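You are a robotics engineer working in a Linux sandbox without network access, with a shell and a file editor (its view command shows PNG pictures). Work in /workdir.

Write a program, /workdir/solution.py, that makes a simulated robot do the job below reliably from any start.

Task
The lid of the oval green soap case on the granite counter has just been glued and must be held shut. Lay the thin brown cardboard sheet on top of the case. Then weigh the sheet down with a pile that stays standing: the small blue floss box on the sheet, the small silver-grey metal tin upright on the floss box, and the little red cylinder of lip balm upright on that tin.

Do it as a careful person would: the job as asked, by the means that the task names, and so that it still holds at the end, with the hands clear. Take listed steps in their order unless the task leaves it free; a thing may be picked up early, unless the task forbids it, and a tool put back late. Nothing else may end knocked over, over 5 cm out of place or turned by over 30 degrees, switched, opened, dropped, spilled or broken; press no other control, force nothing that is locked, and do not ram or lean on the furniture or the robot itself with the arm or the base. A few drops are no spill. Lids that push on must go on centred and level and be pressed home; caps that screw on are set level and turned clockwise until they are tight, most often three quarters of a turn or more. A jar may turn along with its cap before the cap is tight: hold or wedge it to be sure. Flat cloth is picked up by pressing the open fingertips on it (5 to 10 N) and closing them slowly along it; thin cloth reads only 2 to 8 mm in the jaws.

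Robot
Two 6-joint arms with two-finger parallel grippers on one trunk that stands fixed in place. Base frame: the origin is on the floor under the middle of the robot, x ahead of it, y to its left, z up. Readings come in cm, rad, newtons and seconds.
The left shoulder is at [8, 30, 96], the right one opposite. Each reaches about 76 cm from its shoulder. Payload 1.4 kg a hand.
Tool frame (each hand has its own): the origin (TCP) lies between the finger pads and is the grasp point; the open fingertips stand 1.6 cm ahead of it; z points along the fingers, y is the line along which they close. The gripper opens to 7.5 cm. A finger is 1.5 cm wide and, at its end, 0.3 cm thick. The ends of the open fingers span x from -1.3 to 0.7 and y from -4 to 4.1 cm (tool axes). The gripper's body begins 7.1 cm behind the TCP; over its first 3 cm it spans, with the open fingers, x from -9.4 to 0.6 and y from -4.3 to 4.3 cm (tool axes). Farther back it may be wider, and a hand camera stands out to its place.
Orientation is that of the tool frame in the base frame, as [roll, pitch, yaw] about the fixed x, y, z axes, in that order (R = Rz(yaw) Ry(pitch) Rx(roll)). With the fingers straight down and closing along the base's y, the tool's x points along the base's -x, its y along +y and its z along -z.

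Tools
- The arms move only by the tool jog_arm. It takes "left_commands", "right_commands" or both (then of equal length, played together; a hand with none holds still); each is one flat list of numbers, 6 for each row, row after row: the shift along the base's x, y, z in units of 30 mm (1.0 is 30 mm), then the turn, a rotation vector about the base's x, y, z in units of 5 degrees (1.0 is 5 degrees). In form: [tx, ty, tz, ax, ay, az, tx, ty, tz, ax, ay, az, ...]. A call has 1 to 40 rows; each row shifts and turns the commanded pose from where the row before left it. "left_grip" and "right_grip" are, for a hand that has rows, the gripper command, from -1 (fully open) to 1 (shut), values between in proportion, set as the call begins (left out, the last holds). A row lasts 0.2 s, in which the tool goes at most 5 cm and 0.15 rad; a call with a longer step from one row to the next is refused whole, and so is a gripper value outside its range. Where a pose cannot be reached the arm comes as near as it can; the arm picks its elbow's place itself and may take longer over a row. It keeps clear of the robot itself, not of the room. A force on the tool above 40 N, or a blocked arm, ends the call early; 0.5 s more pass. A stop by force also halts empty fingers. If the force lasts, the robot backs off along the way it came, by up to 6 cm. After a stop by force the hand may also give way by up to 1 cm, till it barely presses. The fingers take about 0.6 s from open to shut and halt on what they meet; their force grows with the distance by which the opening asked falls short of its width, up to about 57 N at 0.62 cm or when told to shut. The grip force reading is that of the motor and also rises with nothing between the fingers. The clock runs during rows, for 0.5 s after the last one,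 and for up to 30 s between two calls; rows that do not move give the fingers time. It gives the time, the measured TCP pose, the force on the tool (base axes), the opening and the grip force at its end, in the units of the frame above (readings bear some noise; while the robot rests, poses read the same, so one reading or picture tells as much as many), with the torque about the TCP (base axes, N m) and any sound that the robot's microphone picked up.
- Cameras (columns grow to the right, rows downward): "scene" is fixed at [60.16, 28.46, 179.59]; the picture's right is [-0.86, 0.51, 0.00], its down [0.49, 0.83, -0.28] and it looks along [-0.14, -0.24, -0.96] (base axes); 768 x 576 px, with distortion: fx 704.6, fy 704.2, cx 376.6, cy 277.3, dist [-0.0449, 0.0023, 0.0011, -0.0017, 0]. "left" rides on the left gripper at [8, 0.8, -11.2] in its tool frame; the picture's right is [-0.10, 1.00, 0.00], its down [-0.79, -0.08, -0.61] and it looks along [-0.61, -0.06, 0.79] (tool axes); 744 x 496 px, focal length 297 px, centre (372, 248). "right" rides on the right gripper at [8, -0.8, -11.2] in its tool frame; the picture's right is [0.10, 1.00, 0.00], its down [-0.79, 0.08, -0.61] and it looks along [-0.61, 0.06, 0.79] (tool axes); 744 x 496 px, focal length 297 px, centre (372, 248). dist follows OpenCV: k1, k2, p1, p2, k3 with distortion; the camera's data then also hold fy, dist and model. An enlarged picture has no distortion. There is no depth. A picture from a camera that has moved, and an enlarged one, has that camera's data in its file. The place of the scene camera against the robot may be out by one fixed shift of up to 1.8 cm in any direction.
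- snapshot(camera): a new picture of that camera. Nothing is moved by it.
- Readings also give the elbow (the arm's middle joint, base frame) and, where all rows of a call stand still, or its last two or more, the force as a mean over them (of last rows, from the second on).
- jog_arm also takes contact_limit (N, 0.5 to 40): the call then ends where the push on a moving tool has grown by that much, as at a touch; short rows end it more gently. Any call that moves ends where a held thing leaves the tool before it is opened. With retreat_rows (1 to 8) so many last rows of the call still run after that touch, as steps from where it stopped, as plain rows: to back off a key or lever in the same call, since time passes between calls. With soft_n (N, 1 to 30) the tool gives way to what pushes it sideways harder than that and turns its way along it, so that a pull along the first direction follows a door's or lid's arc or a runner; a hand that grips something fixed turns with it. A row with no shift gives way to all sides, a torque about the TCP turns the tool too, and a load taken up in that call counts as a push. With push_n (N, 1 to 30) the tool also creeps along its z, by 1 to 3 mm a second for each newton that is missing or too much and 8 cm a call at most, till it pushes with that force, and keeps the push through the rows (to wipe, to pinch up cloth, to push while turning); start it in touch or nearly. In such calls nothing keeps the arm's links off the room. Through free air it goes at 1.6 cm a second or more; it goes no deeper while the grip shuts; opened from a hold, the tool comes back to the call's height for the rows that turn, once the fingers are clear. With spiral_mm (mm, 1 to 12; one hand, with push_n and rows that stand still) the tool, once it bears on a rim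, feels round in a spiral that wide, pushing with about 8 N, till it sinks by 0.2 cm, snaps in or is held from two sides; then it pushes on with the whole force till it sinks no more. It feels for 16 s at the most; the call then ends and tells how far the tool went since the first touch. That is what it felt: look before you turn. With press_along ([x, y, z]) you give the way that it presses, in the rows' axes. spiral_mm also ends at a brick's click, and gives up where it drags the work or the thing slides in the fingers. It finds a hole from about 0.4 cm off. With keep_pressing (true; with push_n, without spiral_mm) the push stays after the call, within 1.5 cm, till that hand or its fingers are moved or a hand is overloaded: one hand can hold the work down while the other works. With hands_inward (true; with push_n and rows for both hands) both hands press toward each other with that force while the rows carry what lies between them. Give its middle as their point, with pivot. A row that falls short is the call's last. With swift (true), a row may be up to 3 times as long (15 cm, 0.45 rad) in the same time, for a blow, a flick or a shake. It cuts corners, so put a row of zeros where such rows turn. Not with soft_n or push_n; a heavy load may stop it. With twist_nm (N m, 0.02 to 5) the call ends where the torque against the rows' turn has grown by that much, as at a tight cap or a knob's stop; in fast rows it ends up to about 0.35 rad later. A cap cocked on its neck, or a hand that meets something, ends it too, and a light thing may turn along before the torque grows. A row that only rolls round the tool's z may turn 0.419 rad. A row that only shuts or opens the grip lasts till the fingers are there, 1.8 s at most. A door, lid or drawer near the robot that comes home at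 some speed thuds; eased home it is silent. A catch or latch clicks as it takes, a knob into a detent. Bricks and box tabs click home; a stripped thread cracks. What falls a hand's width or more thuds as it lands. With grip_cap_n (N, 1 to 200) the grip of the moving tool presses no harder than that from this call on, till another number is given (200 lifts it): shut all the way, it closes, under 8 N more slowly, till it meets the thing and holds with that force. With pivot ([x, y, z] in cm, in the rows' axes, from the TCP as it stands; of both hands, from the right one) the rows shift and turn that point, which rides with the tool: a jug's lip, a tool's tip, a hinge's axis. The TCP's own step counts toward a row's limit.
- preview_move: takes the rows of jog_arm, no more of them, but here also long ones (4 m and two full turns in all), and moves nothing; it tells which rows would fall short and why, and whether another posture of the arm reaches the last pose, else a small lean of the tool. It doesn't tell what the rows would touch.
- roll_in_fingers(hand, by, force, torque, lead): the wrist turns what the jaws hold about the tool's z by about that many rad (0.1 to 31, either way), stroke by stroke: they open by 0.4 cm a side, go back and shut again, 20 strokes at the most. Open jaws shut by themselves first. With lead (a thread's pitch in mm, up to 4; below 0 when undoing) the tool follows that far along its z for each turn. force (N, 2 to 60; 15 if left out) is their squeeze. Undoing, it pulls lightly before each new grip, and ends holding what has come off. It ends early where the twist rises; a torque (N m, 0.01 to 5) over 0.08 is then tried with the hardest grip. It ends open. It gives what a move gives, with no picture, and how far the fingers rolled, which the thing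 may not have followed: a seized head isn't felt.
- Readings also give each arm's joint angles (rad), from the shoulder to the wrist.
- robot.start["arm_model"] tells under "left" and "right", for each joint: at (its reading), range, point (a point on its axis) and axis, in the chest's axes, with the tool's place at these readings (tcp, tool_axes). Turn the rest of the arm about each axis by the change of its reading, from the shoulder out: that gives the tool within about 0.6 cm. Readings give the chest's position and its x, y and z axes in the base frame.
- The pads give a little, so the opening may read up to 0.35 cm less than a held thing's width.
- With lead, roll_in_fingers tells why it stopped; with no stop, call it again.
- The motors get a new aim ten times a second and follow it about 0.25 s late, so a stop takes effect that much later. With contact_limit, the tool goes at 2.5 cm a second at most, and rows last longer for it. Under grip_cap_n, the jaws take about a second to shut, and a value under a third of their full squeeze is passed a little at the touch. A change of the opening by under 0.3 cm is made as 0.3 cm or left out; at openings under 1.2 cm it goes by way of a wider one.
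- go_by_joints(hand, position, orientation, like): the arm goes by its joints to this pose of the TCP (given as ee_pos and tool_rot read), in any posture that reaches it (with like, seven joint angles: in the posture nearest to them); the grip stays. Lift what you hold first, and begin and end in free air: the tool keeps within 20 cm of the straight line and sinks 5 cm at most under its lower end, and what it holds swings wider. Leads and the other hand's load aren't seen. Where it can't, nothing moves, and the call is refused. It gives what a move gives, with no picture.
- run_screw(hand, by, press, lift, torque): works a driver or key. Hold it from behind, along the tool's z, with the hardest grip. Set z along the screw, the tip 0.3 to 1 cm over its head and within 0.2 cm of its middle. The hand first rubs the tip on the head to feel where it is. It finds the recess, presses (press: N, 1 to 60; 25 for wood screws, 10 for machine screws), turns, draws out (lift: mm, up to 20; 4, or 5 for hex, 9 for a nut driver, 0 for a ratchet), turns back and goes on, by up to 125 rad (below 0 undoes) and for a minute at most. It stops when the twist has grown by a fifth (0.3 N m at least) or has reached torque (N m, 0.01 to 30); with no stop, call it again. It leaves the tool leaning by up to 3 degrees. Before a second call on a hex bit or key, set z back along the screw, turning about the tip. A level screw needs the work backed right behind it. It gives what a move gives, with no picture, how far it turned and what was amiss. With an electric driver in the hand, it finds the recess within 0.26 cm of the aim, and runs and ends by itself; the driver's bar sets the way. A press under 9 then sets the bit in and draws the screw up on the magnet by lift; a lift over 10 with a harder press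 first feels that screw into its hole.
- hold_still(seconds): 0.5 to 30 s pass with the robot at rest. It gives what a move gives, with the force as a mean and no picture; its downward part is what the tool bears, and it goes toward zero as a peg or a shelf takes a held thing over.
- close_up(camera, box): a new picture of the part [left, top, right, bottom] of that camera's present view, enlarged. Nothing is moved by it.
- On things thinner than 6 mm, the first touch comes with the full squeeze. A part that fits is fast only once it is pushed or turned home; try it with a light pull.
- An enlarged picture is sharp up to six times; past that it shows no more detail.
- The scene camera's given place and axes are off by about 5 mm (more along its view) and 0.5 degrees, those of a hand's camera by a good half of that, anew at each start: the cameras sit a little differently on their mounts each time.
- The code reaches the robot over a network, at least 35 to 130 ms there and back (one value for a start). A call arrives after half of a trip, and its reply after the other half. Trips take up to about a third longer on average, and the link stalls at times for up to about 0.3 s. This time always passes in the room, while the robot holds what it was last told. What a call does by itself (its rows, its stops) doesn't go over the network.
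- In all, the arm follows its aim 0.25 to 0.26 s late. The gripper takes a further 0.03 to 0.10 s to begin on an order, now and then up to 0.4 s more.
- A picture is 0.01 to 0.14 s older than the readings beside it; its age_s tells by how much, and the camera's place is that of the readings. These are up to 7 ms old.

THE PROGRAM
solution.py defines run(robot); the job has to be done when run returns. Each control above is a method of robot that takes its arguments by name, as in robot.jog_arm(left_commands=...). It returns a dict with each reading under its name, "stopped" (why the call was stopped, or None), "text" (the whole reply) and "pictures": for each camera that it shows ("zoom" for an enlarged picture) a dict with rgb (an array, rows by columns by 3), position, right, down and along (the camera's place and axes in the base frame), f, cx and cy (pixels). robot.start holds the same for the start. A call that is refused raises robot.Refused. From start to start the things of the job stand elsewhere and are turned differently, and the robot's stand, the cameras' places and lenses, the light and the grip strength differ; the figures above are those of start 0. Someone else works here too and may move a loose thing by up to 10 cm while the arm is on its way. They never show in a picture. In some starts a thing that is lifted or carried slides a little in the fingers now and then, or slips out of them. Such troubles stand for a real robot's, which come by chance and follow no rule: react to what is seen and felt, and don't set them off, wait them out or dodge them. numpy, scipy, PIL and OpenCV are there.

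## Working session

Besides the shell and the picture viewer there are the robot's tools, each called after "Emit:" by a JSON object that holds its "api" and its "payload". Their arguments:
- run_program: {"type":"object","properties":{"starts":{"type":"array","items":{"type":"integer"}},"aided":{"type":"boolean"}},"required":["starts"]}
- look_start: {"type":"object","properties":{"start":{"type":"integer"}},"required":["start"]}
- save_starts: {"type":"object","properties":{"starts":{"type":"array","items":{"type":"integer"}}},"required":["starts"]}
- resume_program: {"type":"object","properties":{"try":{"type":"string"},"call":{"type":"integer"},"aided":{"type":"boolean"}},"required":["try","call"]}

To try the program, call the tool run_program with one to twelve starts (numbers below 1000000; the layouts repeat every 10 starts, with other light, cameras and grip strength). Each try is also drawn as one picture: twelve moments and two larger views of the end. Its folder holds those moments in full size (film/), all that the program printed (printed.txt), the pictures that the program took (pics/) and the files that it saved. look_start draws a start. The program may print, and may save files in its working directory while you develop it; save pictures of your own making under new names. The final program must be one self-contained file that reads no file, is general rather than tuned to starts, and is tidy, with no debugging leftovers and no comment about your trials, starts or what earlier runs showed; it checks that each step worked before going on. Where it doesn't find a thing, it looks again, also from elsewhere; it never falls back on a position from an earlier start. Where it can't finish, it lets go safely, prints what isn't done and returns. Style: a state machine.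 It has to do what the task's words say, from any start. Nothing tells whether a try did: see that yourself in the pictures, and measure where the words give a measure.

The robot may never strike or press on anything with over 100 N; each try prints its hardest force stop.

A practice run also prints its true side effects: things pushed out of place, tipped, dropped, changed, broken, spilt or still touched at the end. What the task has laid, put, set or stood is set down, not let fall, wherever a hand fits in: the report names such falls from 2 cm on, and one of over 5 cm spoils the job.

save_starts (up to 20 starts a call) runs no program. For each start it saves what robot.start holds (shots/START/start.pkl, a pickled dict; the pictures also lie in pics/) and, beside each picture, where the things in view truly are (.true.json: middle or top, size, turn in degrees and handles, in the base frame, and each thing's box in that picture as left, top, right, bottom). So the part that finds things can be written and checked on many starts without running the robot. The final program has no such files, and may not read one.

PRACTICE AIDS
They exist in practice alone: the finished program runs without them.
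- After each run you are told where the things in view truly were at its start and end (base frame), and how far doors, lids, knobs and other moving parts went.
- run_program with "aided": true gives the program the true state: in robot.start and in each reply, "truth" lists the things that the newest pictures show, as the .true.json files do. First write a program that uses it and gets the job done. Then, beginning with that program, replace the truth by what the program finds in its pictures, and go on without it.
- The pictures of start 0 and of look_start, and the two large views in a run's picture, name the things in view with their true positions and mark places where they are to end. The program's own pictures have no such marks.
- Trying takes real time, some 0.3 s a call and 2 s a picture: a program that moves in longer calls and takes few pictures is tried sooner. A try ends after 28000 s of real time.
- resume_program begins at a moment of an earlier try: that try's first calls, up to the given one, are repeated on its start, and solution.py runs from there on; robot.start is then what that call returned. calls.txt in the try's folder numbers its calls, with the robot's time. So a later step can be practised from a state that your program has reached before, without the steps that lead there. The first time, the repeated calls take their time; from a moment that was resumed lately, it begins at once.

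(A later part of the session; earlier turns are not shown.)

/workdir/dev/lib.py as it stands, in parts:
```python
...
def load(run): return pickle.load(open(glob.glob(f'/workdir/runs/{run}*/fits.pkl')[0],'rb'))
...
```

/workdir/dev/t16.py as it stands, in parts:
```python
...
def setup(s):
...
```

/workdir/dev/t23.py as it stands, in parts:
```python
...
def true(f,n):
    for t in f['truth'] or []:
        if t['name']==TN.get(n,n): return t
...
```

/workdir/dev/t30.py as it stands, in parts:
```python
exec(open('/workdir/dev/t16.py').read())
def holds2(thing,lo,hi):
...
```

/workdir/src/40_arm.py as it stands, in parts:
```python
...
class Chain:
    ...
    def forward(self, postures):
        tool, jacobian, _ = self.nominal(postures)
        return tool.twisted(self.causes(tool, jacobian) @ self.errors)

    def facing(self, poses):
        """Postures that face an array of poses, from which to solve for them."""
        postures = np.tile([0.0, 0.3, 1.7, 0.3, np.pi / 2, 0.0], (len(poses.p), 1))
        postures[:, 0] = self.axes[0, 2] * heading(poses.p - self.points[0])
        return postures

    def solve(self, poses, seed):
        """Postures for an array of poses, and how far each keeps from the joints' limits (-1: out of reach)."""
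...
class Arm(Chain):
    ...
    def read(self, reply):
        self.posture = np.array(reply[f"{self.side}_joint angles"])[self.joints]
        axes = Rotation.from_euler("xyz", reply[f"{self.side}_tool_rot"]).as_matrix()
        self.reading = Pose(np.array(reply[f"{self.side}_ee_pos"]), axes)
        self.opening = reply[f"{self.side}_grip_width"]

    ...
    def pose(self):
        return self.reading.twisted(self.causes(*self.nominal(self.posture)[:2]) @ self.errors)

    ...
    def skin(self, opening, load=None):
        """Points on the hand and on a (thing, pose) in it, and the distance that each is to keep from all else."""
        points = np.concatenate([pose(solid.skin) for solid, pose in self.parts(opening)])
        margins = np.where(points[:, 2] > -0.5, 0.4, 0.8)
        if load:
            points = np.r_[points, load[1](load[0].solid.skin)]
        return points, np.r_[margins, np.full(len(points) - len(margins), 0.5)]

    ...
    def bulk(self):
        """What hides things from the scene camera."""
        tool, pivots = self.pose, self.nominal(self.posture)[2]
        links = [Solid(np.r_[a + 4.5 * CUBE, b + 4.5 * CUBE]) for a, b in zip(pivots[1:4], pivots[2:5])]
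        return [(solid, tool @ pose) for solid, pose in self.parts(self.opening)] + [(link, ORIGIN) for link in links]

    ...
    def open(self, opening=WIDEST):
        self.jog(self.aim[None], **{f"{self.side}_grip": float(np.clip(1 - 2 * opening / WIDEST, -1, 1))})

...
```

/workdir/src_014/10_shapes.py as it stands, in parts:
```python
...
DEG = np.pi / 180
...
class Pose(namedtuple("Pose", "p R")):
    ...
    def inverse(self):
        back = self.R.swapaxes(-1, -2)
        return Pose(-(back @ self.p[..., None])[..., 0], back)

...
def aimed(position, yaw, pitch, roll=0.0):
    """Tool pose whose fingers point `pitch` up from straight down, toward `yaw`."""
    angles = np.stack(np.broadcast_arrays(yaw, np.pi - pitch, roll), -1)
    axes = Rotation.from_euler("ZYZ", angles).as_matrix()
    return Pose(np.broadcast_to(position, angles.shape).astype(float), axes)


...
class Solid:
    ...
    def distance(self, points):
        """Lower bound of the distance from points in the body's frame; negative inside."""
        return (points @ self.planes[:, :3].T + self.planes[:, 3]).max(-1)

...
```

```bash
cd /workdir && tail -c +29001 src/60_job.py; ls src; cat build.sh; cat dev/debug.py; cat dev/ed.py; cat dev/ev.sh
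```

```text
10_shapes.py
20_vision.py
30_counter.py
40_arm.py
50_planning.py
60_job.py
#!/bin/sh
cd /workdir && cat src/[0-9]*.py > solution.py
[ "$1" = dev ] && cat dev/debug.py >> solution.py
python3 -m py_compile solution.py && wc -l solution.py


# ======== dev wrapper
import pickle, time, traceback
np.set_printoptions(precision=2, suppress=True, linewidth=200)
LOG, FITS, STATE = [], [], {'truth': None, 'state': '', 'n': 0}
def say(*a):
    LOG.append(' '.join(str(x) for x in a))
_vinit = View.__init__
def vinit(self, picture):
    _vinit(self, picture); self.picture = picture; self.truth = STATE['truth']; self.call = STATE['n']
View.__init__ = vinit
_fit = fit_outline
def fit_outline(group, views, free, blockers=()):
    f = _fit(group, views, free, blockers)
    v = views[0]; kind = 'hand' if v.size[0] == 744 else 'zoom' if v.K[0, 0] > 900 else 'scene'
    tw = group[0][1].twist_to(f.pose)
    if (kind != 'scene' or f.gone and STATE['state'] not in ('map', 'survey', 'recover')) and f.visible > 0.1:
        say(f"   fit#{len(FITS)} {kind} {group[0][0].name}x{len(group)} d{tw[:3]} r{np.degrees(tw[3:]).round(1)} e{f.edge:.2f} c{f.colour:.2f} v{f.visible:.2f}{'' if f.good else ' GONE' if f.gone else ' BAD'}")
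    FITS.append(dict(state=STATE['state'], kind=kind, picture=v.picture, pose=tuple(v.pose), group=[(t.name, tuple(p)) for t, p in group], free=free,
                     blockers=[(s.corners, tuple(p)) for s, p in blockers], fit=(tuple(f.pose), *f[1:]), truth=v.truth))
    return f
_locate = Arm.locate
def locate(self, view, counter, blockers):
    before, d = self.pose, self.doubt(self.posture)
    ok = _locate(self, view, counter, blockers)
    tw = before.twist_to(self.pose)
    say(f"   locate {self.side} {'ok' if ok else '--'} doubt {d:.2f} d{tw[:3]} r{np.degrees(tw[3:]).round(1)}")
    return ok
Arm.locate = locate
_slide = Arm.slide
def slide(self, twist, step=0.6):
    before = self.pose
    _slide(self, twist, step)
    got = before.twist_to(self.pose)
    say(f"     slide {twist[:3]} {np.degrees(twist[3:]).round(1)} got {got[:3]} {np.degrees(got[3:]).round(1)} F{np.round(STATE['reply'][self.side + '_ft_force']).astype(int)}")
Arm.slide = slide
JOINTS = []
_jog = Arm.jog
def jog(self, aims, **k):
    before, load = self.posture, self.load
    try: _jog(self, aims, **k)
    except Trouble:
        say(f"   !! at {self.pose.p} opening {self.opening} over counter {self.pose.p[2] - STATE['job'].room.counter.z:.1f}"); raise
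    JOINTS.append((self.side, STATE['state'], load and load[0].name, before, aims[-1], self.lead, self.posture))
Arm.jog = jog
_load = fit_load
def fit_load(view, thing, tool, seat, blockers):
    n, m = len(LOG), len(FITS); f = _load(view, thing, tool, seat, blockers); del LOG[n:]; del FITS[m + 1:]
    FITS[m]['fit'] = (tuple(f.pose), *f[1:]); tw = (tool @ seat).twist_to(f.pose); t = [t for t in view.truth or [] if t['name'] == {'tin': 'small tin'}.get(thing.name, thing.name)]
    arm = STATE['job'].task.arm
    say(f"   load#{m} t={STATE['clock']:.0f} at {tool.p.round(1)} d{tw[:3].round(1)} r{np.degrees(np.linalg.norm(tw[3:])):.0f} e{f.edge:.2f} c{f.colour:.2f}{'' if f.good else ' BAD'} tilt {np.degrees(f.pose.tilt):.0f} w{arm.opening} g{STATE['reply'][arm.side + '_gripper_force']}", f"true {t[0]['tilt']} {(f.pose(thing.solid.middle) - t[0]['centre']).round(1)}" if t else '')
    return f
SPENT = {}
class Spy:
    def __init__(self, robot):
        self.robot, self.start, self.Refused = robot, robot.start, robot.Refused
        STATE['truth'] = robot.start.get('truth')
    def __getattr__(self, name):
        def call(**k):
            t0 = time.time(); r = getattr(self.robot, name)(**k); STATE['n'] += 1; key = name + k.get('camera', '')[:1]; SPENT[key] = SPENT.get(key, np.zeros(2)) + (1, time.time() - t0)
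            if r.get('truth') is not None: STATE['truth'] = r['truth']
            if r.get('clock'): STATE['clock'] = r['clock']
            if 'left_ft_force' in r: STATE['reply'] = r
            for word in ('out of reach', 'thud', 'sound', 'heard'):
                if word in r.get('text', ''): say('   !!', STATE['n'], [l for l in r['text'].split('\n') if word in l][0][:200]); break
            if r.get('stopped'): say('   !! stopped', r['stopped'])
            return r
        return call
def wrap(name):
    f = getattr(Job, name)
    def g(self):
        STATE['state'] = name; say(f"{name.upper()} call {STATE['n']} t={STATE.get('clock', 0):.0f}")
        try:
            out = f(self)
        except Trouble as t:
            say('  TROUBLE', t); raise
        t = self.task
        if name == 'plan' and out is not State.DONE: say(f"  {t.thing.name} {t.arm.side} merit {t.merit:.2f} yaw {np.degrees(heading(t.pick.R[:, 2])):.0f} pitch {180 - np.degrees(t.pick.tilt):.0f} spot {t.spot} grip {(self.room.poses[t.thing].inverse() @ t.pick).p if t.thing in self.room.poses else ''}")
        if name == 'calibrate': say('  base', self.room.base, [a.errors[:3] for a in self.arms], [self.room.poses[CASE](CASE.solid.middle) - t['centre'] for t in self.robot.start.get('truth') or [] if t['name'] == 'soap box'])
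        if name == 'grasp': say(f"  opening {t.arm.opening}")
        return out
    setattr(Job, name, g)
for s in State:
    if hasattr(Job, s.name.lower()): wrap(s.name.lower())
def run(robot):
    t0 = time.time(); job = None
    try:
        job = STATE['job'] = Job(Spy(robot)); job.run()
    except Exception:
        print(traceback.format_exc()[-700:])
    say({k: v.round().tolist() for k, v in SPENT.items()}); open('log.txt', 'w').write('\n'.join(LOG) + '\n')
    pickle.dump(FITS, open('fits.pkl', 'wb')); pickle.dump(JOINTS, open('joints.pkl', 'wb'))
    if job.room: pickle.dump({k: v for k, v in vars(job.room.counter).items() if k not in ('slab', 'corner', 'identified')}, open('counter.pkl', 'wb'))
    print(f"stacked {job.room.stacked() if job.room else 0} setbacks {job.setbacks} detours {job.detours} calls {STATE['n']} real {time.time() - t0:.0f}s")
def sub(path, old, new):
    path='/workdir/src/'+path if '/' not in path else path
    s=open(path).read(); assert s.count(old)==1, (path, s.count(old), old[:80]); open(path,'w').write(s.replace(old,new))
def cut(path, start, stop, new):
    path='/workdir/src/'+path if '/' not in path else path
    s=open(path).read(); assert s.count(start)==1,(path,s.count(start),start); i=s.index(start); j=s.index(stop,i+1) if stop else len(s)
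    open(path,'w').write(s[:i]+new+s[j:])
S,V,C,A,P,J='10_shapes.py','20_vision.py','30_counter.py','40_arm.py','50_planning.py','60_job.py'
#!/bin/sh
# events of runs: slides, troubles, stops
for d in /workdir/runs/$1*/; do echo "== $(basename $d)"; python3 - "$d" <<'PY'
import sys,re
last=''
for l in open(sys.argv[1]+'log.txt'):
    m=re.search(r'load#.* d\[(.*?)\] r(\d+)',l); show=False
    if re.match(r'^[A-Z_]+ call',l): last=l.split()[0]
    if m:
        d=[float(x) for x in m.group(1).split()]; show=max(map(abs,d))>.45 or int(m.group(2))>5 or 'BAD' in l
    if show or '!!' in l or 'TROUBLE' in l or ' merit ' in l: print(re.sub(r' +',' ',(last[:5]+' ' if ' merit ' not in l else '')+l.strip()).replace(' 0.',' .').replace('-0.','-.').replace('cardboard ','')[:150])
PY
done
```

```bash
cd /workdir && ls runs | tr '\n' ' '; ls dev | tr '\n' ' '; grep -n -m12 -B3 '!!' runs/016_start203/log.txt | cut -c1-260 | head -40; cat dev/t16.py; cat dev/lib.py
```

```text
002_start0 003_start0 004_start0 004_start1 004_start6 004_start9 005_start8 006_start6 008_start1 009_start1 010_start1 010_start4 010_start9 011_start1 011_start8 012_start3 012_start8 013_start0 013_start2 013_start3 013_start8 014_start101 014_start104 014_start105 014_start106 014_start107 014_start109 015_start105 015_start109 015_start3 016_start200 016_start201 016_start202 016_start203 016_start204 016_start205 016_start206 016_start207 016_start208 016_start209 cal0.pkl cal1.pkl cal6.pkl cal9.pkl debug.py ed.py ev.sh exp_cal.py exp_fric.py exp_grip.py exp_prev.py fric.pkl hook_sheet.py kin.py lg.sh lib.py m.png mont.py ov.py ov0.png ov12.png ov16.png ov4.png ov8.png seat.py show.py src_ctx3 t1.py t10.py t11.py t12.py t13.py t14.py t15.py t16.py t17.py t18.py t19.py t2.py t20.py t21.py t22.py t23.py t24.py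 t25.py t26.py t27.py t28.py t29.py t3.py t30.py t4.py t5.py t6.py t7.py t8.py t9.py vis.py z.png 34-   locate right ok doubt 7.41 d[ 1.09  1.32 -2.39] r[-0.9  1.  -0.4]
35-   locate right ok doubt 2.08 d[-0.18  0.06 -0.24] r[-0.2 -0.2 -0.2]
36-   locate right ok doubt 0.77 d[-0.26  0.39  0.01] r[ 0.1 -0.1  0.2]
37:   !! 34 right hand out of reach, approached as far as the arm can: row 26 (row 26: the arm would meet the other arm; short by 0.9 cm and 0.087 rad)
38:   !! at [39.81 23.17 99.35] opening 7.5 over counter 15.2
39-  TROUBLE the right arm was stopped: out of reach
40-RECOVER call 34 t=74
41-CALIBRATE call 34 t=74
42:   !! 35 right hand out of reach, approached as far as the arm can: row 1 (row 1: the arm would meet the other arm; short by 0.3 cm and 0.017 rad)
43:   !! at [39.89 23.33 99.49] opening 7.5 over counter 15.3
44-  TROUBLE the right arm was stopped: out of reach
45-RECOVER call 35 t=75
46-CALIBRATE call 35 t=75
47:   !! 36 right hand out of reach, approached as far as the arm can: row 1 (row 1: the arm would meet the other arm; short by 0.3 cm and 0.017 rad)
48:   !! at [39.85 23.49 99.59] opening 7.5 over counter 15.4
49-  TROUBLE the right arm was stopped: out of reach
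50-RECOVER call 36 t=76
51-CALIBRATE call 36 t=76
52:   !! 37 right hand out of reach, approached as far as the arm can: row 1 (row 1: the arm would meet the other arm; short by 0.5 cm and 0.035 rad)
53:   !! at [39.85 23.49 99.59] opening 7.5 over counter 15.4
54-  TROUBLE the right arm was stopped: out of reach
55-RECOVER call 37 t=78
56-CALIBRATE call 37 t=78
57:   !! 38 right hand out of reach, approached as far as the arm can: row 1 (row 1: the arm would meet the other arm; short by 0.6 cm and 0.035 rad)
58:   !! at [39.84 23.5  99.59] opening 7.5 over counter 15.4
59-  TROUBLE the right arm was stopped: out of reach
60-RECOVER call 38 t=79
61-CALIBRATE call 38 t=79
62:   !! 39 right hand out of reach, approached as far as the arm can: row 1 (row 1: the arm would meet the other arm; short by 0.5 cm and 0.035 rad)
63:   !! at [39.84 23.5  99.59] opening 7.5 over counter 15.4
exec(open('/workdir/dev/lib.py').read())
np.set_printoptions(precision=1,suppress=True,linewidth=170)
N={'soap case':'soap box','tin':'small tin'}
def desc(t): return f"y{np.degrees(heading(t.R[:,2])):.0f} p{180-np.degrees(t.tilt):.0f}"
def setup(s):
    d=pickle.load(open(f'/workdir/shots/{s}/start.pkl','rb')); T={t['name']:t for t in json.load(open(f'/workdir/shots/{s}/pics/000_scene.true.json'))['things']}
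    class R: start=d
    arms=[Arm(R,h) for h in('left','right')]
    v=View(d['pictures']['scene']); C=Counter([v],86,(28,-25),(100,70)); S=np.array(T['cardboard sheet']['centre'])
    C.front,C.right,C.left=S[0]-3,S[1]-13.75,S[1]+40; C.corner=standing((C.front,C.right,86)); room=Room(C); C.basin=(S[:2]+(25.9,13.7),16.0)
    g=C.grid()[...,:2]-S[:2]; C.clutter=np.maximum(0,np.min([np.linalg.norm(g-c,axis=-1)-r for c,r in(((4.5,38),2.8),((12,38),2.8),((23,35),6))],0))
    for th in PILE:
        t=T[N.get(th.name,th.name)]; room.poses[th]=standing((*t['centre'][:2],86),t['yaw']*DEG)
    return arms,room,S
if __name__=='__main__' and 't16' in sys.argv[0]:
  for s in map(int,sys.argv[1:]):
    arms,room,S=setup(s); line=f'{s}:'
    while room.stacked()<5:
        k=room.stacked(); spot=room.top_of(PILE[k-1]); t0=time.time()
        p=plan_step(arms,room,PILE[k],spot,PILE[max(2,k):],CRAMPED if k>1 else -np.inf); th=p.thing; t1=time.time()
        if p is NO_PLAN: line+=' | NONE'; break
        a=p.arm; seat=seated(th,p.pick.inverse()@room.poses[th]); pl=p.goal@seat.inverse(); hold=seat.inverse()
        a.posture=a.solve(aimed([(24,np.sign(a.shoulder[1])*29,102)],[0],30*DEG),a.zero)[0][0]; a.opening=opening_for(th)
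        sol=lambda t:a.solve(t.at(None),a.facing(t.at(None)))[0][0]
        r=route(a,room,sol(backed(p.pick))); a.posture=sol(p.pick); a.reading=a.forward(a.posture); a.load=(th,seat); a.opening=th.size[2 if th is SHEET else 0]; del room.poses[th]
        sh=lift_off(a,room); a.posture=sol(p.pick.shifted(sh)); q=plan_landing(p,room,[p.spot]); pl=q.goal@hold; r=route(a,room,sol(pl.shifted(HOVER*UP))); a.load=None
        line+=f" | {'' if p.spot is spot else 'ASIDE '+th.name}{'' if q.spot is p.spot else ' CHANGED'} {a.side[0]} {p.merit:.1f} {hold.p[:2] if th is SHEET else np.r_[hold.p[2],np.hypot(*hold.p[:2])]} {desc(p.pick)} > {desc(pl)} {t1-t0:.0f}s"
        room.poses[th]=standing(q.spot,heading(q.goal.R[:,0]))
    print(line)
import sys,pickle,time,json,glob
exec(''.join(open(f).read() for f in sorted(glob.glob('/workdir/src/[0-9]*.py'))))
np.set_printoptions(precision=2,suppress=True,linewidth=190)
THINGS={t.name:t for t in PILE}
def load(run): return pickle.load(open(glob.glob(f'/workdir/runs/{run}*/fits.pkl')[0],'rb'))
def unpack(f):
    v=View(f['picture']); v.pose=Pose(*f['pose'])
    return [(THINGS[n],Pose(*p)) for n,p in f['group']],v,f['free'],[(Solid(c),Pose(*p)) for c,p in f['blockers']]
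def draw(v,group,poses,size=(372,330),mask=None,zoom=None):
    im=v.rgb.copy() if mask is None else np.dstack([(v.colour(mask)*255).astype(np.uint8)]*3)
    c=v.project(group[0][1](group[0][0].solid.corners)); mid=(c.min(0)+c.max(0))/2; k=zoom or min(3,.62*min(size)/np.ptp(c,axis=0).max())
    sg=-1 if v.size[0]==744 else 1
    M=np.array([[sg*k,0,size[0]/2-sg*k*mid[0]],[0,sg*k,size[1]/2-sg*k*mid[1]]]); im=cv2.warpAffine(im,M,size)
    for pose,col in zip(poses,((255,255,0),(255,0,255))):
        for th,p in group:
            for so,_ in patches(v,th,p):
                for u in v.project(outline(v,so,pose@group[0][1].inverse()@p,60)[0]): cv2.circle(im,tuple(np.rint(M@np.r_[u,1]).astype(int)),1,col,-1)
    return im
def sheet(ims,cols=4,out='/workdir/dev/m.png'):
    ims=ims+[ims[0]*0]*(-len(ims)%cols)
    cv2.imwrite(out,np.vstack([np.hstack(ims[i:i+cols]) for i in range(0,len(ims),cols)])[...,::-1])
```

```bash
cd /workdir && grep -l 'other arm' runs/*/log.txt; grep -h 'out of reach' runs/*/log.txt | cut -c1-220 | sort | uniq -c | sort -rn | head; tail -5 runs/016_start203/calls.txt | cut -c1-400
```

```text
runs/012_start3/log.txt
runs/016_start203/log.txt
     12   TROUBLE the right arm was stopped: out of reach
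      1    !! 771 right hand out of reach, approached as far as the arm can: row 18 (row 18: the arm would meet the other arm; short by 0.8 cm and 0.017 rad)
      1    !! 619 right hand out of reach, approached as far as the arm can: row 2 (row 2: the arm would meet the other arm; short by 0.3 cm and 0.052 rad)
      1    !! 617 right hand out of reach, approached as far as the arm can: row 27 (row 27: the arm would meet the other arm; short by 1.5 cm and 0.07 rad)
      1    !! 45 right hand out of reach, approached as far as the arm can: row 1 (row 1: the arm would meet the other arm; short by 0.6 cm and 0.035 rad)
      1    !! 44 right hand out of reach, approached as far as the arm can: row 1 (row 1: the arm would meet the other arm; short by 0.5 cm and 0.035 rad)
      1    !! 43 right hand out of reach, approached as far as the arm can: row 1 (row 1: the arm would meet the other arm; short by 0.5 cm and 0.035 rad)
      1    !! 42 right hand out of reach, approached as far as the arm can: row 1 (row 1: the arm would meet the other arm; short by 0.5 cm and 0.035 rad)
      1    !! 41 right hand out of reach, approached as far as the arm can: row 1 (row 1: the arm would meet the other arm; short by 0.6 cm and 0.035 rad)
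      1    !! 40 right hand out of reach, approached as far as the arm can: row 1 (row 1: the arm would meet the other arm; short by 0.5 cm and 0.035 rad)
42 83.0 s jog_arm
43 84.1 s jog_arm
44 85.1 s jog_arm
45 86.2 s jog_arm
46 93.6 s jog_arm
```

```bash
cd /workdir && cat > dev/t31.py <<'EOF'
exec(open('/workdir/dev/t16.py').read())
arms,room,S=setup(0)
A={a.side:a for a in arms}
def rest(arm):
    r=aimed([arm.shoulder*[1,1,0]+(18,0,102)],[0.0],30*DEG); return arm.solve(r,arm.facing(r))[0][0]
def put(a,q): a.posture=q; a.reading=a.forward(q); a.opening=7.5
def dist(a,b):
    pts=a.pose(a.skin(7.5)[0]); out=[]
    for so,po in b.bulk(): out.append(so.distance(po.inverse()(pts)).min())
    links=np.concatenate([po(so.skin) for so,po in a.bulk()[-3:]])
    return min(out),min(so.distance(po.inverse()(links)).min() for so,po in b.bulk())
for f in sorted(glob.glob('/workdir/runs/01[2-6]*/joints.pkl')):
    J=pickle.load(open(f,'rb')); cur={}; best=(99,)
    for side,state,load_,before,aim,lead,after in J:
        cur[side]=after
        if len(cur)==2 and abs(A[side].forward(after).p[1]-A['left' if side=='right' else 'right'].forward(cur['left' if side=='right' else 'right']).p[1])<25:
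            for s in cur: put(A[s],cur[s])
            d=dist(A[side],A['left' if side=='right' else 'right'])
            if min(d)<best[0]: best=(min(d),np.round(d,1),side,state,A[side].pose.p.round(0))
    print(f.split('/')[-2],best[1:])
EOF
python3 dev/t31.py; grep -c . runs/016_start203/calls.txt; grep -n -B12 -m1 'other arm' runs/012_start3/log.txt | cut -c1-150 | grep -v 'fit#' | tail -5;  grep -A1 'other arm' runs/012_start3/log.txt | cut -c1-150
```

```text
013_start0 (array([4.9, 2.6]), 'right', 'calibrate', array([ 48.,  19., 103.]))
013_start2 (array([5.5, 5.6]), 'right', 'calibrate', array([ 43.,  20., 103.]))
013_start3 (array([3.1, 2.4]), 'right', 'calibrate', array([ 39.,  24., 102.]))
013_start8 (array([6.4, 7. ]), 'right', 'calibrate', array([ 46.,  19., 102.]))
014_start101 (array([-0.6,  2.8]), 'right', 'calibrate', array([ 36.,  23., 103.]))
014_start104 (array([ 8.1, 10.1]), 'right', 'calibrate', array([ 48.,  16., 104.]))
014_start105 (array([-0.1,  3.8]), 'right', 'calibrate', array([ 38.,  23., 102.]))
014_start106 (array([-0.3,  2.9]), 'right', 'calibrate', array([ 37.,  24., 102.]))
014_start107 (array([4.3, 2. ]), 'right', 'calibrate', array([ 48.,  18., 103.]))
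014_start109 (array([5.4, 8.4]), 'right', 'calibrate', array([ 46.,  19., 103.]))
015_start105 (array([-0.2,  4.1]), 'right', 'calibrate', array([ 37.,  23., 104.]))
015_start109 (array([9.1, 5.2]), 'right', 'grasp', array([56., 22., 93.]))
015_start3 (array([3.5, 2.5]), 'right', 'calibrate', array([ 39.,  24., 102.]))
016_start200 (array([8.1, 9.9]), 'right', 'calibrate', array([ 49.,  12., 101.]))
016_start201 (array([-0.4,  0.6]), 'right', 'calibrate', array([ 36.,  26., 103.]))
016_start202 (array([4.4, 5.5]), 'right', 'calibrate', array([ 43.,  20., 103.]))
016_start203 (array([9.6, 8.9]), 'right', 'calibrate', array([ 49.,  16., 102.]))
016_start204 (array([ 8.9, 10.2]), 'right', 'calibrate', array([ 48.,  15., 103.]))
016_start205 (array([ 0. , -0.7]), 'right', 'calibrate', array([ 38.,  22., 102.]))
016_start206 (array([1., 3.]), 'right', 'calibrate', array([ 38.,  24., 103.]))
016_start207 (array([4.5, 4.5]), 'right', 'calibrate', array([ 43.,  20., 102.]))
016_start208 (array([7.7, 6.7]), 'right', 'calibrate', array([ 44.,  20., 101.]))
016_start209 (array([9.1, 6.1]), 'right', 'grasp', array([56., 22., 93.]))
46
1098-SURVEY call 609 t=794
1106-SEARCH call 616 t=794
1107:   !! 617 right hand out of reach, approached as far as the arm can: row 27 (row 27: the arm would meet the other arm; short by 1.5 cm and 0.07 r
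   !! 617 right hand out of reach, approached as far as the arm can: row 27 (row 27: the arm would meet the other arm; short by 1.5 cm and 0.07 rad)
   locate right ok doubt 0.16 d[-0.04 -0.01 -0.02] r[-0.  -0.1 -0. ]
--
   !! 619 right hand out of reach, approached as far as the arm can: row 2 (row 2: the arm would meet the other arm; short by 0.3 cm and 0.052 rad)
   locate right ok doubt 0.15 d[-0.02 -0.   -0.01] r[-0. -0. -0.]
--
   !! 771 right hand out of reach, approached as far as the arm can: row 18 (row 18: the arm would meet the other arm; short by 0.8 cm and 0.017 rad)
   locate right ok doubt 0.11 d[ 0.   -0.01  0.02] r[-0. -0. -0.]
```

```bash
cd /workdir && for f in $(grep -l 'left the tool' runs/*/log.txt); do echo == $f; grep -B60 -A2 'stopped.*left the tool' $f | grep -v 'fit#\|locate' | tail -9 | cut -c1-210; done
```

```text
== runs/012_start3/log.txt
     slide [ 0.2  -0.22  0.37] [-0.7 -0.1  0.1] got [ 0.2  -0.32  0.33] [-0.4  0.2 -0.4] lag [ 0.  -0.2  0.4] F[-2  2  0]
     slide [0. 0. 2.] [0. 0. 0.] got [-0.16  0.18  1.13] [ 0.8  0.7 -0.1] lag [ 0.2 -0.2  1.2] F[-1  0 -5]
  opening 6.16
CARRY call 754 t=978
   !! 755 heard: thud, thud
   !! stopped stopped in row 11 (left hand): the held thing left the tool; the commanded pose is now the measured one
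  TROUBLE the left arm was stopped: stopped in row 11 (left hand): the held thing left the tool; the commanded pose is now the measured one
RECOVER call 755 t=983
     slide [0. 0. 2.] [0. 0. 0.] got [-0.01  0.05  1.41] [ 0.3  0.6 -0.1] lag [ 0.1 -0.   1.1] F[ 1 -2 -2]
== runs/014_start106/log.txt
     slide [ 0.49 -0.31  0.8 ] [-0.9 -1.3  0. ] got [ 0.55 -0.32  1.02] [-0.8 -1.4  0.3] F[ 1  0 -2]
   load#478 t=335 at [42.  10.6 91.7] d[-0.  0.  0.] r0 e0.54 c0.81 tilt 0 w4.7 g12.5 true 0 [-1.1 -0.6 -0.6]
  opening 4.7
CARRY call 228 t=335
   !! stopped stopped in row 7 (left hand): the held thing left the tool; the commanded pose is now the measured one
   !! at [43.33  8.91 96.95] opening 1.74 over counter 11.7
  TROUBLE the left arm was stopped: stopped in row 7 (left hand): the held thing left the tool; the commanded pose is now the measured one
RECOVER call 229 t=340
     slide [-3.76  0.14  4.13] [0. 0. 0.] got [-3.7   0.1   3.93] [ 0.1  0.2 -0.2] F[ 1  1 -2]
== runs/015_start105/log.txt
     slide [ 0.44 -0.    0.61] [ 0.  -1.7  0. ] got [ 0.43 -0.01  0.6 ] [ 0.  -1.7 -0. ] F[ 0  1 -2]
   load#491 t=364 at [45.7 26.2 92. ] d[-0.1  0.1 -1.2] r1 e0.73 c0.77 tilt 1 w4.7 g13.3 true 1 [-1.3  0.1 -0.4]
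  opening 4.7
CARRY call 250 t=364
   !! stopped stopped in row 9 (left hand): the held thing left the tool; the commanded pose is now the measured one
   !! at [ 45.55  23.66 100.66] opening 2.66 over counter 15.2
  TROUBLE the left arm was stopped: stopped in row 9 (left hand): the held thing left the tool; the commanded pose is now the measured one
RECOVER call 251 t=368
     slide [-3.54  1.99  3.74] [0. 0. 0.] got [-3.54  2.03  3.62] [-0.1  0.1 -0.1] F[ 2 -1 -2]
== runs/016_start200/log.txt
     slide [ 0.36 -0.13  0.88] [-0.3 -1.4  0. ] got [ 0.4  -0.34  0.98] [-0.4 -1.5 -0. ] F[ 0  0 -3]
   load#381 t=256 at [59.2 27.5 91.3] d[-0.   0.  -0.2] r0 e0.72 c0.63 tilt 0 w4.71 g14.6 true 0 [ 1.4  2.8 -0.9]
  opening 4.71
CARRY call 181 t=256
   !! stopped stopped in row 7 (left hand): the held thing left the tool; the commanded pose is now the measured one
   !! at [59.74 27.43 98.12] opening 1.89 over counter 13.4
  TROUBLE the left arm was stopped: stopped in row 7 (left hand): the held thing left the tool; the commanded pose is now the measured one
RECOVER call 182 t=260
     slide [-4.68 -0.8   2.21] [0. 0. 0.] got [-4.53 -0.7   2.24] [ 0.1 -0.2 -0.2] F[4 0 1]
```

```bash
cd /workdir && ls runs/014_start106 runs/014_start106/film | head -40; grep 'load#' runs/014_start106/log.txt | sed -n 18,40p | cut -c1-140; python3 -c "
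import json;print(json.dumps([t for t in json.load(open('shots/0/pics/000_scene.true.json'))['things']])[:2500])"
```

```text
runs/014_start106:
calls.txt
counter.pkl
film
film.png
fits.pkl
joints.pkl
log.txt
pics
printed.txt
solution.py

runs/014_start106/film:
00_0s.png
01_124s.png
02_268s.png
03_319s.png
04_430s.png
05_467s.png
06_502s.png
07_531s.png
08_564s.png
09_582s.png
10_588s.png
11_604s.png
   load#345 t=268 at [43.5 27.1 96.9] d[ 0. -0. -0.] r0 e0.73 c0.98 tilt 1 w6.16 g15.1 true 1 [-1.  -0.6 -0.7]
   load#354 t=272 at [45.8 17.1 98.8] d[-0.   0.  -0.1] r0 e0.69 c0.96 tilt 1 w6.16 g14.7 true 1 [-1.1 -0.6 -0.7]
   load#363 t=276 at [50.   7.7 98.3] d[ 0.2 -0.1 -0.1] r6 e0.84 c0.96 tilt 6 w6.16 g15.4 true 5 [-1.1 -0.7 -0.6]
   load#372 t=279 at [51.5  3.2 97. ] d[ 0. -0. -0.] r0 e0.74 c0.96 tilt 3 w6.16 g14.9 true 3 [-1.1 -0.7 -0.6]
   load#381 t=282 at [52.6 -0.8 95.4] d[-0.1  0.   0. ] r0 e0.84 c0.96 tilt 0 w6.16 g14.3 true 1 [-1.2 -0.7 -0.5]
   load#390 t=282 at [52.6 -0.8 95.4] d[-0.  0.  0.] r0 e0.81 c0.96 tilt 0 w6.16 g14.3 true 1 [-1.2 -0.7 -0.5]
   load#400 t=285 at [52.5 -0.9 93.9] d[ 0. -0. -0.] r0 e0.85 c0.96 tilt 0 w6.16 g14.8 true 1 [-1.2 -0.7 -0.5]
   load#410 t=288 at [52.3 -0.6 93.2] d[ 0. -0.  0.] r0 e0.79 c0.95 tilt 0 w6.16 g15.2 true 0 [-1.  -0.5 -0.4]
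   load#420 t=292 at [52.3 -0.7 92.4] d[-0.  0. -0.] r0 e0.84 c0.95 tilt 0 w6.16 g14.0 true 1 [-1.1 -0.6 -0.5]
   load#478 t=335 at [42.  10.6 91.7] d[-0.  0.  0.] r0 e0.54 c0.81 tilt 0 w4.7 g12.5 true 0 [-1.1 -0.6 -0.6]
   load#569 t=448 at [48.3 15.1 89.4] d[-0.   0.  -0.1] r0 e0.43 c0.56 tilt 90 w4.68 g14.2 true 90 [-1.2 -0.5 -0.5]
   load#570 t=452 at [44.4 16.1 92. ] d[ 0. -0. -0.] r0 e0.40 c0.63 BAD tilt 77 w4.68 g14.4 true 77 [-1.2 -0.7 -0.7]
   load#580 t=457 at [43.1 16.1 94.7] d[-0. -0. -0.] r0 e0.54 c0.71 tilt 55 w4.68 g14.6 true 55 [-1.3 -0.6 -0.7]
   load#590 t=461 at [44.2 14.9 94.6] d[ 0. -0.  0.] r0 e0.53 c0.72 tilt 32 w4.68 g14.1 true 32 [-1.3 -0.7 -0.7]
   load#600 t=466 at [42.3 15.1 94.2] d[0. 0. 0.] r0 e0.81 c0.65 tilt 10 w4.68 g14.7 true 10 [-1.3 -0.6 -0.8]
   load#610 t=466 at [42.3 15.1 94.2] d[-0.  0.  0.] r0 e0.83 c0.65 tilt 10 w4.68 g14.7 true 10 [-1.3 -0.6 -0.8]
   load#620 t=469 at [42.4 15.  92.5] d[-0.  0. -0.] r0 e0.80 c0.62 tilt 10 w4.68 g14.4 true 10 [-1.3 -0.5 -0.8]
   load#630 t=474 at [42.3 14.9 90.8] d[-0. -0. -0.] r0 e0.76 c0.81 tilt 10 w4.68 g14.8 true 10 [-1.3 -0.6 -0.9]
   load#688 t=514 at [41.  14.7 91.8] d[-0.  0. -0.] r0 e0.61 c0.73 tilt 1 w4.73 g13.4 true 0 [-1.2 -0.5 -0.5]
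   load#689 t=518 at [44.4 10.9 97.1] d[-0.1 -0.  -0. ] r0 e0.60 c0.80 tilt 0 w4.73 g13.3 true 0 [-1.1 -0.7 -0.6]
   load#699 t=522 at [ 47.8   4.9 100.3] d[-0.  -0.1 -0. ] r0 e0.68 c0.87 tilt 0 w4.73 g13.4 true 0 [-1.1 -0.8 -0.6]
   load#709 t=526 at [ 52.1  -0.8 100.6] d[-0.   0.  -0.1] r0 e0.68 c0.90 tilt 0 w4.7 g14.0 true 0 [-1.2 -0.7 -0.6]
   load#719 t=526 at [ 52.   -0.8 100.6] d[0. 0. 0.] r0 e0.70 c0.85 tilt 0 w4.7 g14.0 true 0 [-1.2 -0.7 -0.6]
[{"name": "cardboard sheet", "centre": [55.5, 3.2, 86.2], "size": [18.5, 10.0, 0.4], "yaw": -90.0, "tilt": 0, "foot_top_z": [86.0, 86.4], "box": [235, 228, 365, 376]}, {"name": "soap box", "centre": [65.8, -4.8, 88.0], "size": [12.9, 9.2, 4.0], "yaw": -94.0, "tilt": 0, "foot_top_z": [86.0, 90.0], "box": [165, 242, 237, 329]}, {"name": "floss box", "centre": [58.0, 32.0, 87.5], "size": [5.8, 6.2, 3.0], "yaw": -90.0, "tilt": 0, "foot_top_z": [86.0, 89.0], "box": [362, 464, 427, 530]}, {"name": "small tin", "centre": [57.5, 24.7, 89.5], "size": [4.8, 4.8, 7.0], "yaw": -158.0, "tilt": 0, "foot_top_z": [86.0, 93.0], "box": [347, 422, 387, 463]}, {"name": "lip balm", "centre": [59.0, 14.1, 89.0], "size": [3.2, 3.2, 6.0], "yaw": -90.0, "tilt": 0, "foot_top_z": [86.0, 92.0], "box": [300, 362, 328, 393]}, {"name": "body lotion bottle", "centre": [60.0, 41.0, 93.3], "size": [4.6, 4.6, 14.7], "yaw": -40.0, "tilt": 0, "foot_top_z": [86.0, 100.7], "box": [399, 549, 445, 581]}, {"name": "body lotion pump", "centre": [59.7, 40.6, 103.0], "handles": [[60.0, 41.0, 103.8]], "moves": "slides", "axis": [0.0, 0.0, -1.0], "now": -0.0, "shut_open": [0.0, 1.3], "box": [421, 552, 436, 581]}]
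```

```bash
cd /workdir && cat dev/show.py | head -20; python3 dev/show.py 014_start106:569,570,580,600,630,688,719,478
```

```text
exec(open('/workdir/dev/lib.py').read())
ims=[]
for a in sys.argv[1:]:
    run,ks=a.split(':'); F=load(run)
    for k in ks.split(','):
        f=F[int(k.rstrip('mf'))]; g,v,free,bl=unpack(f)
        im=draw(v,g,[g[0][1],Pose(*f['fit'][0])],mask=patches(v,*g[0])[0][1] if 'm' in k else None,zoom=.6 if 'f' in k else None); cv2.putText(im,f'{run}:{k}',(3,14),0,.45,(255,255,255)); ims.append(im)
sheet(ims)
```

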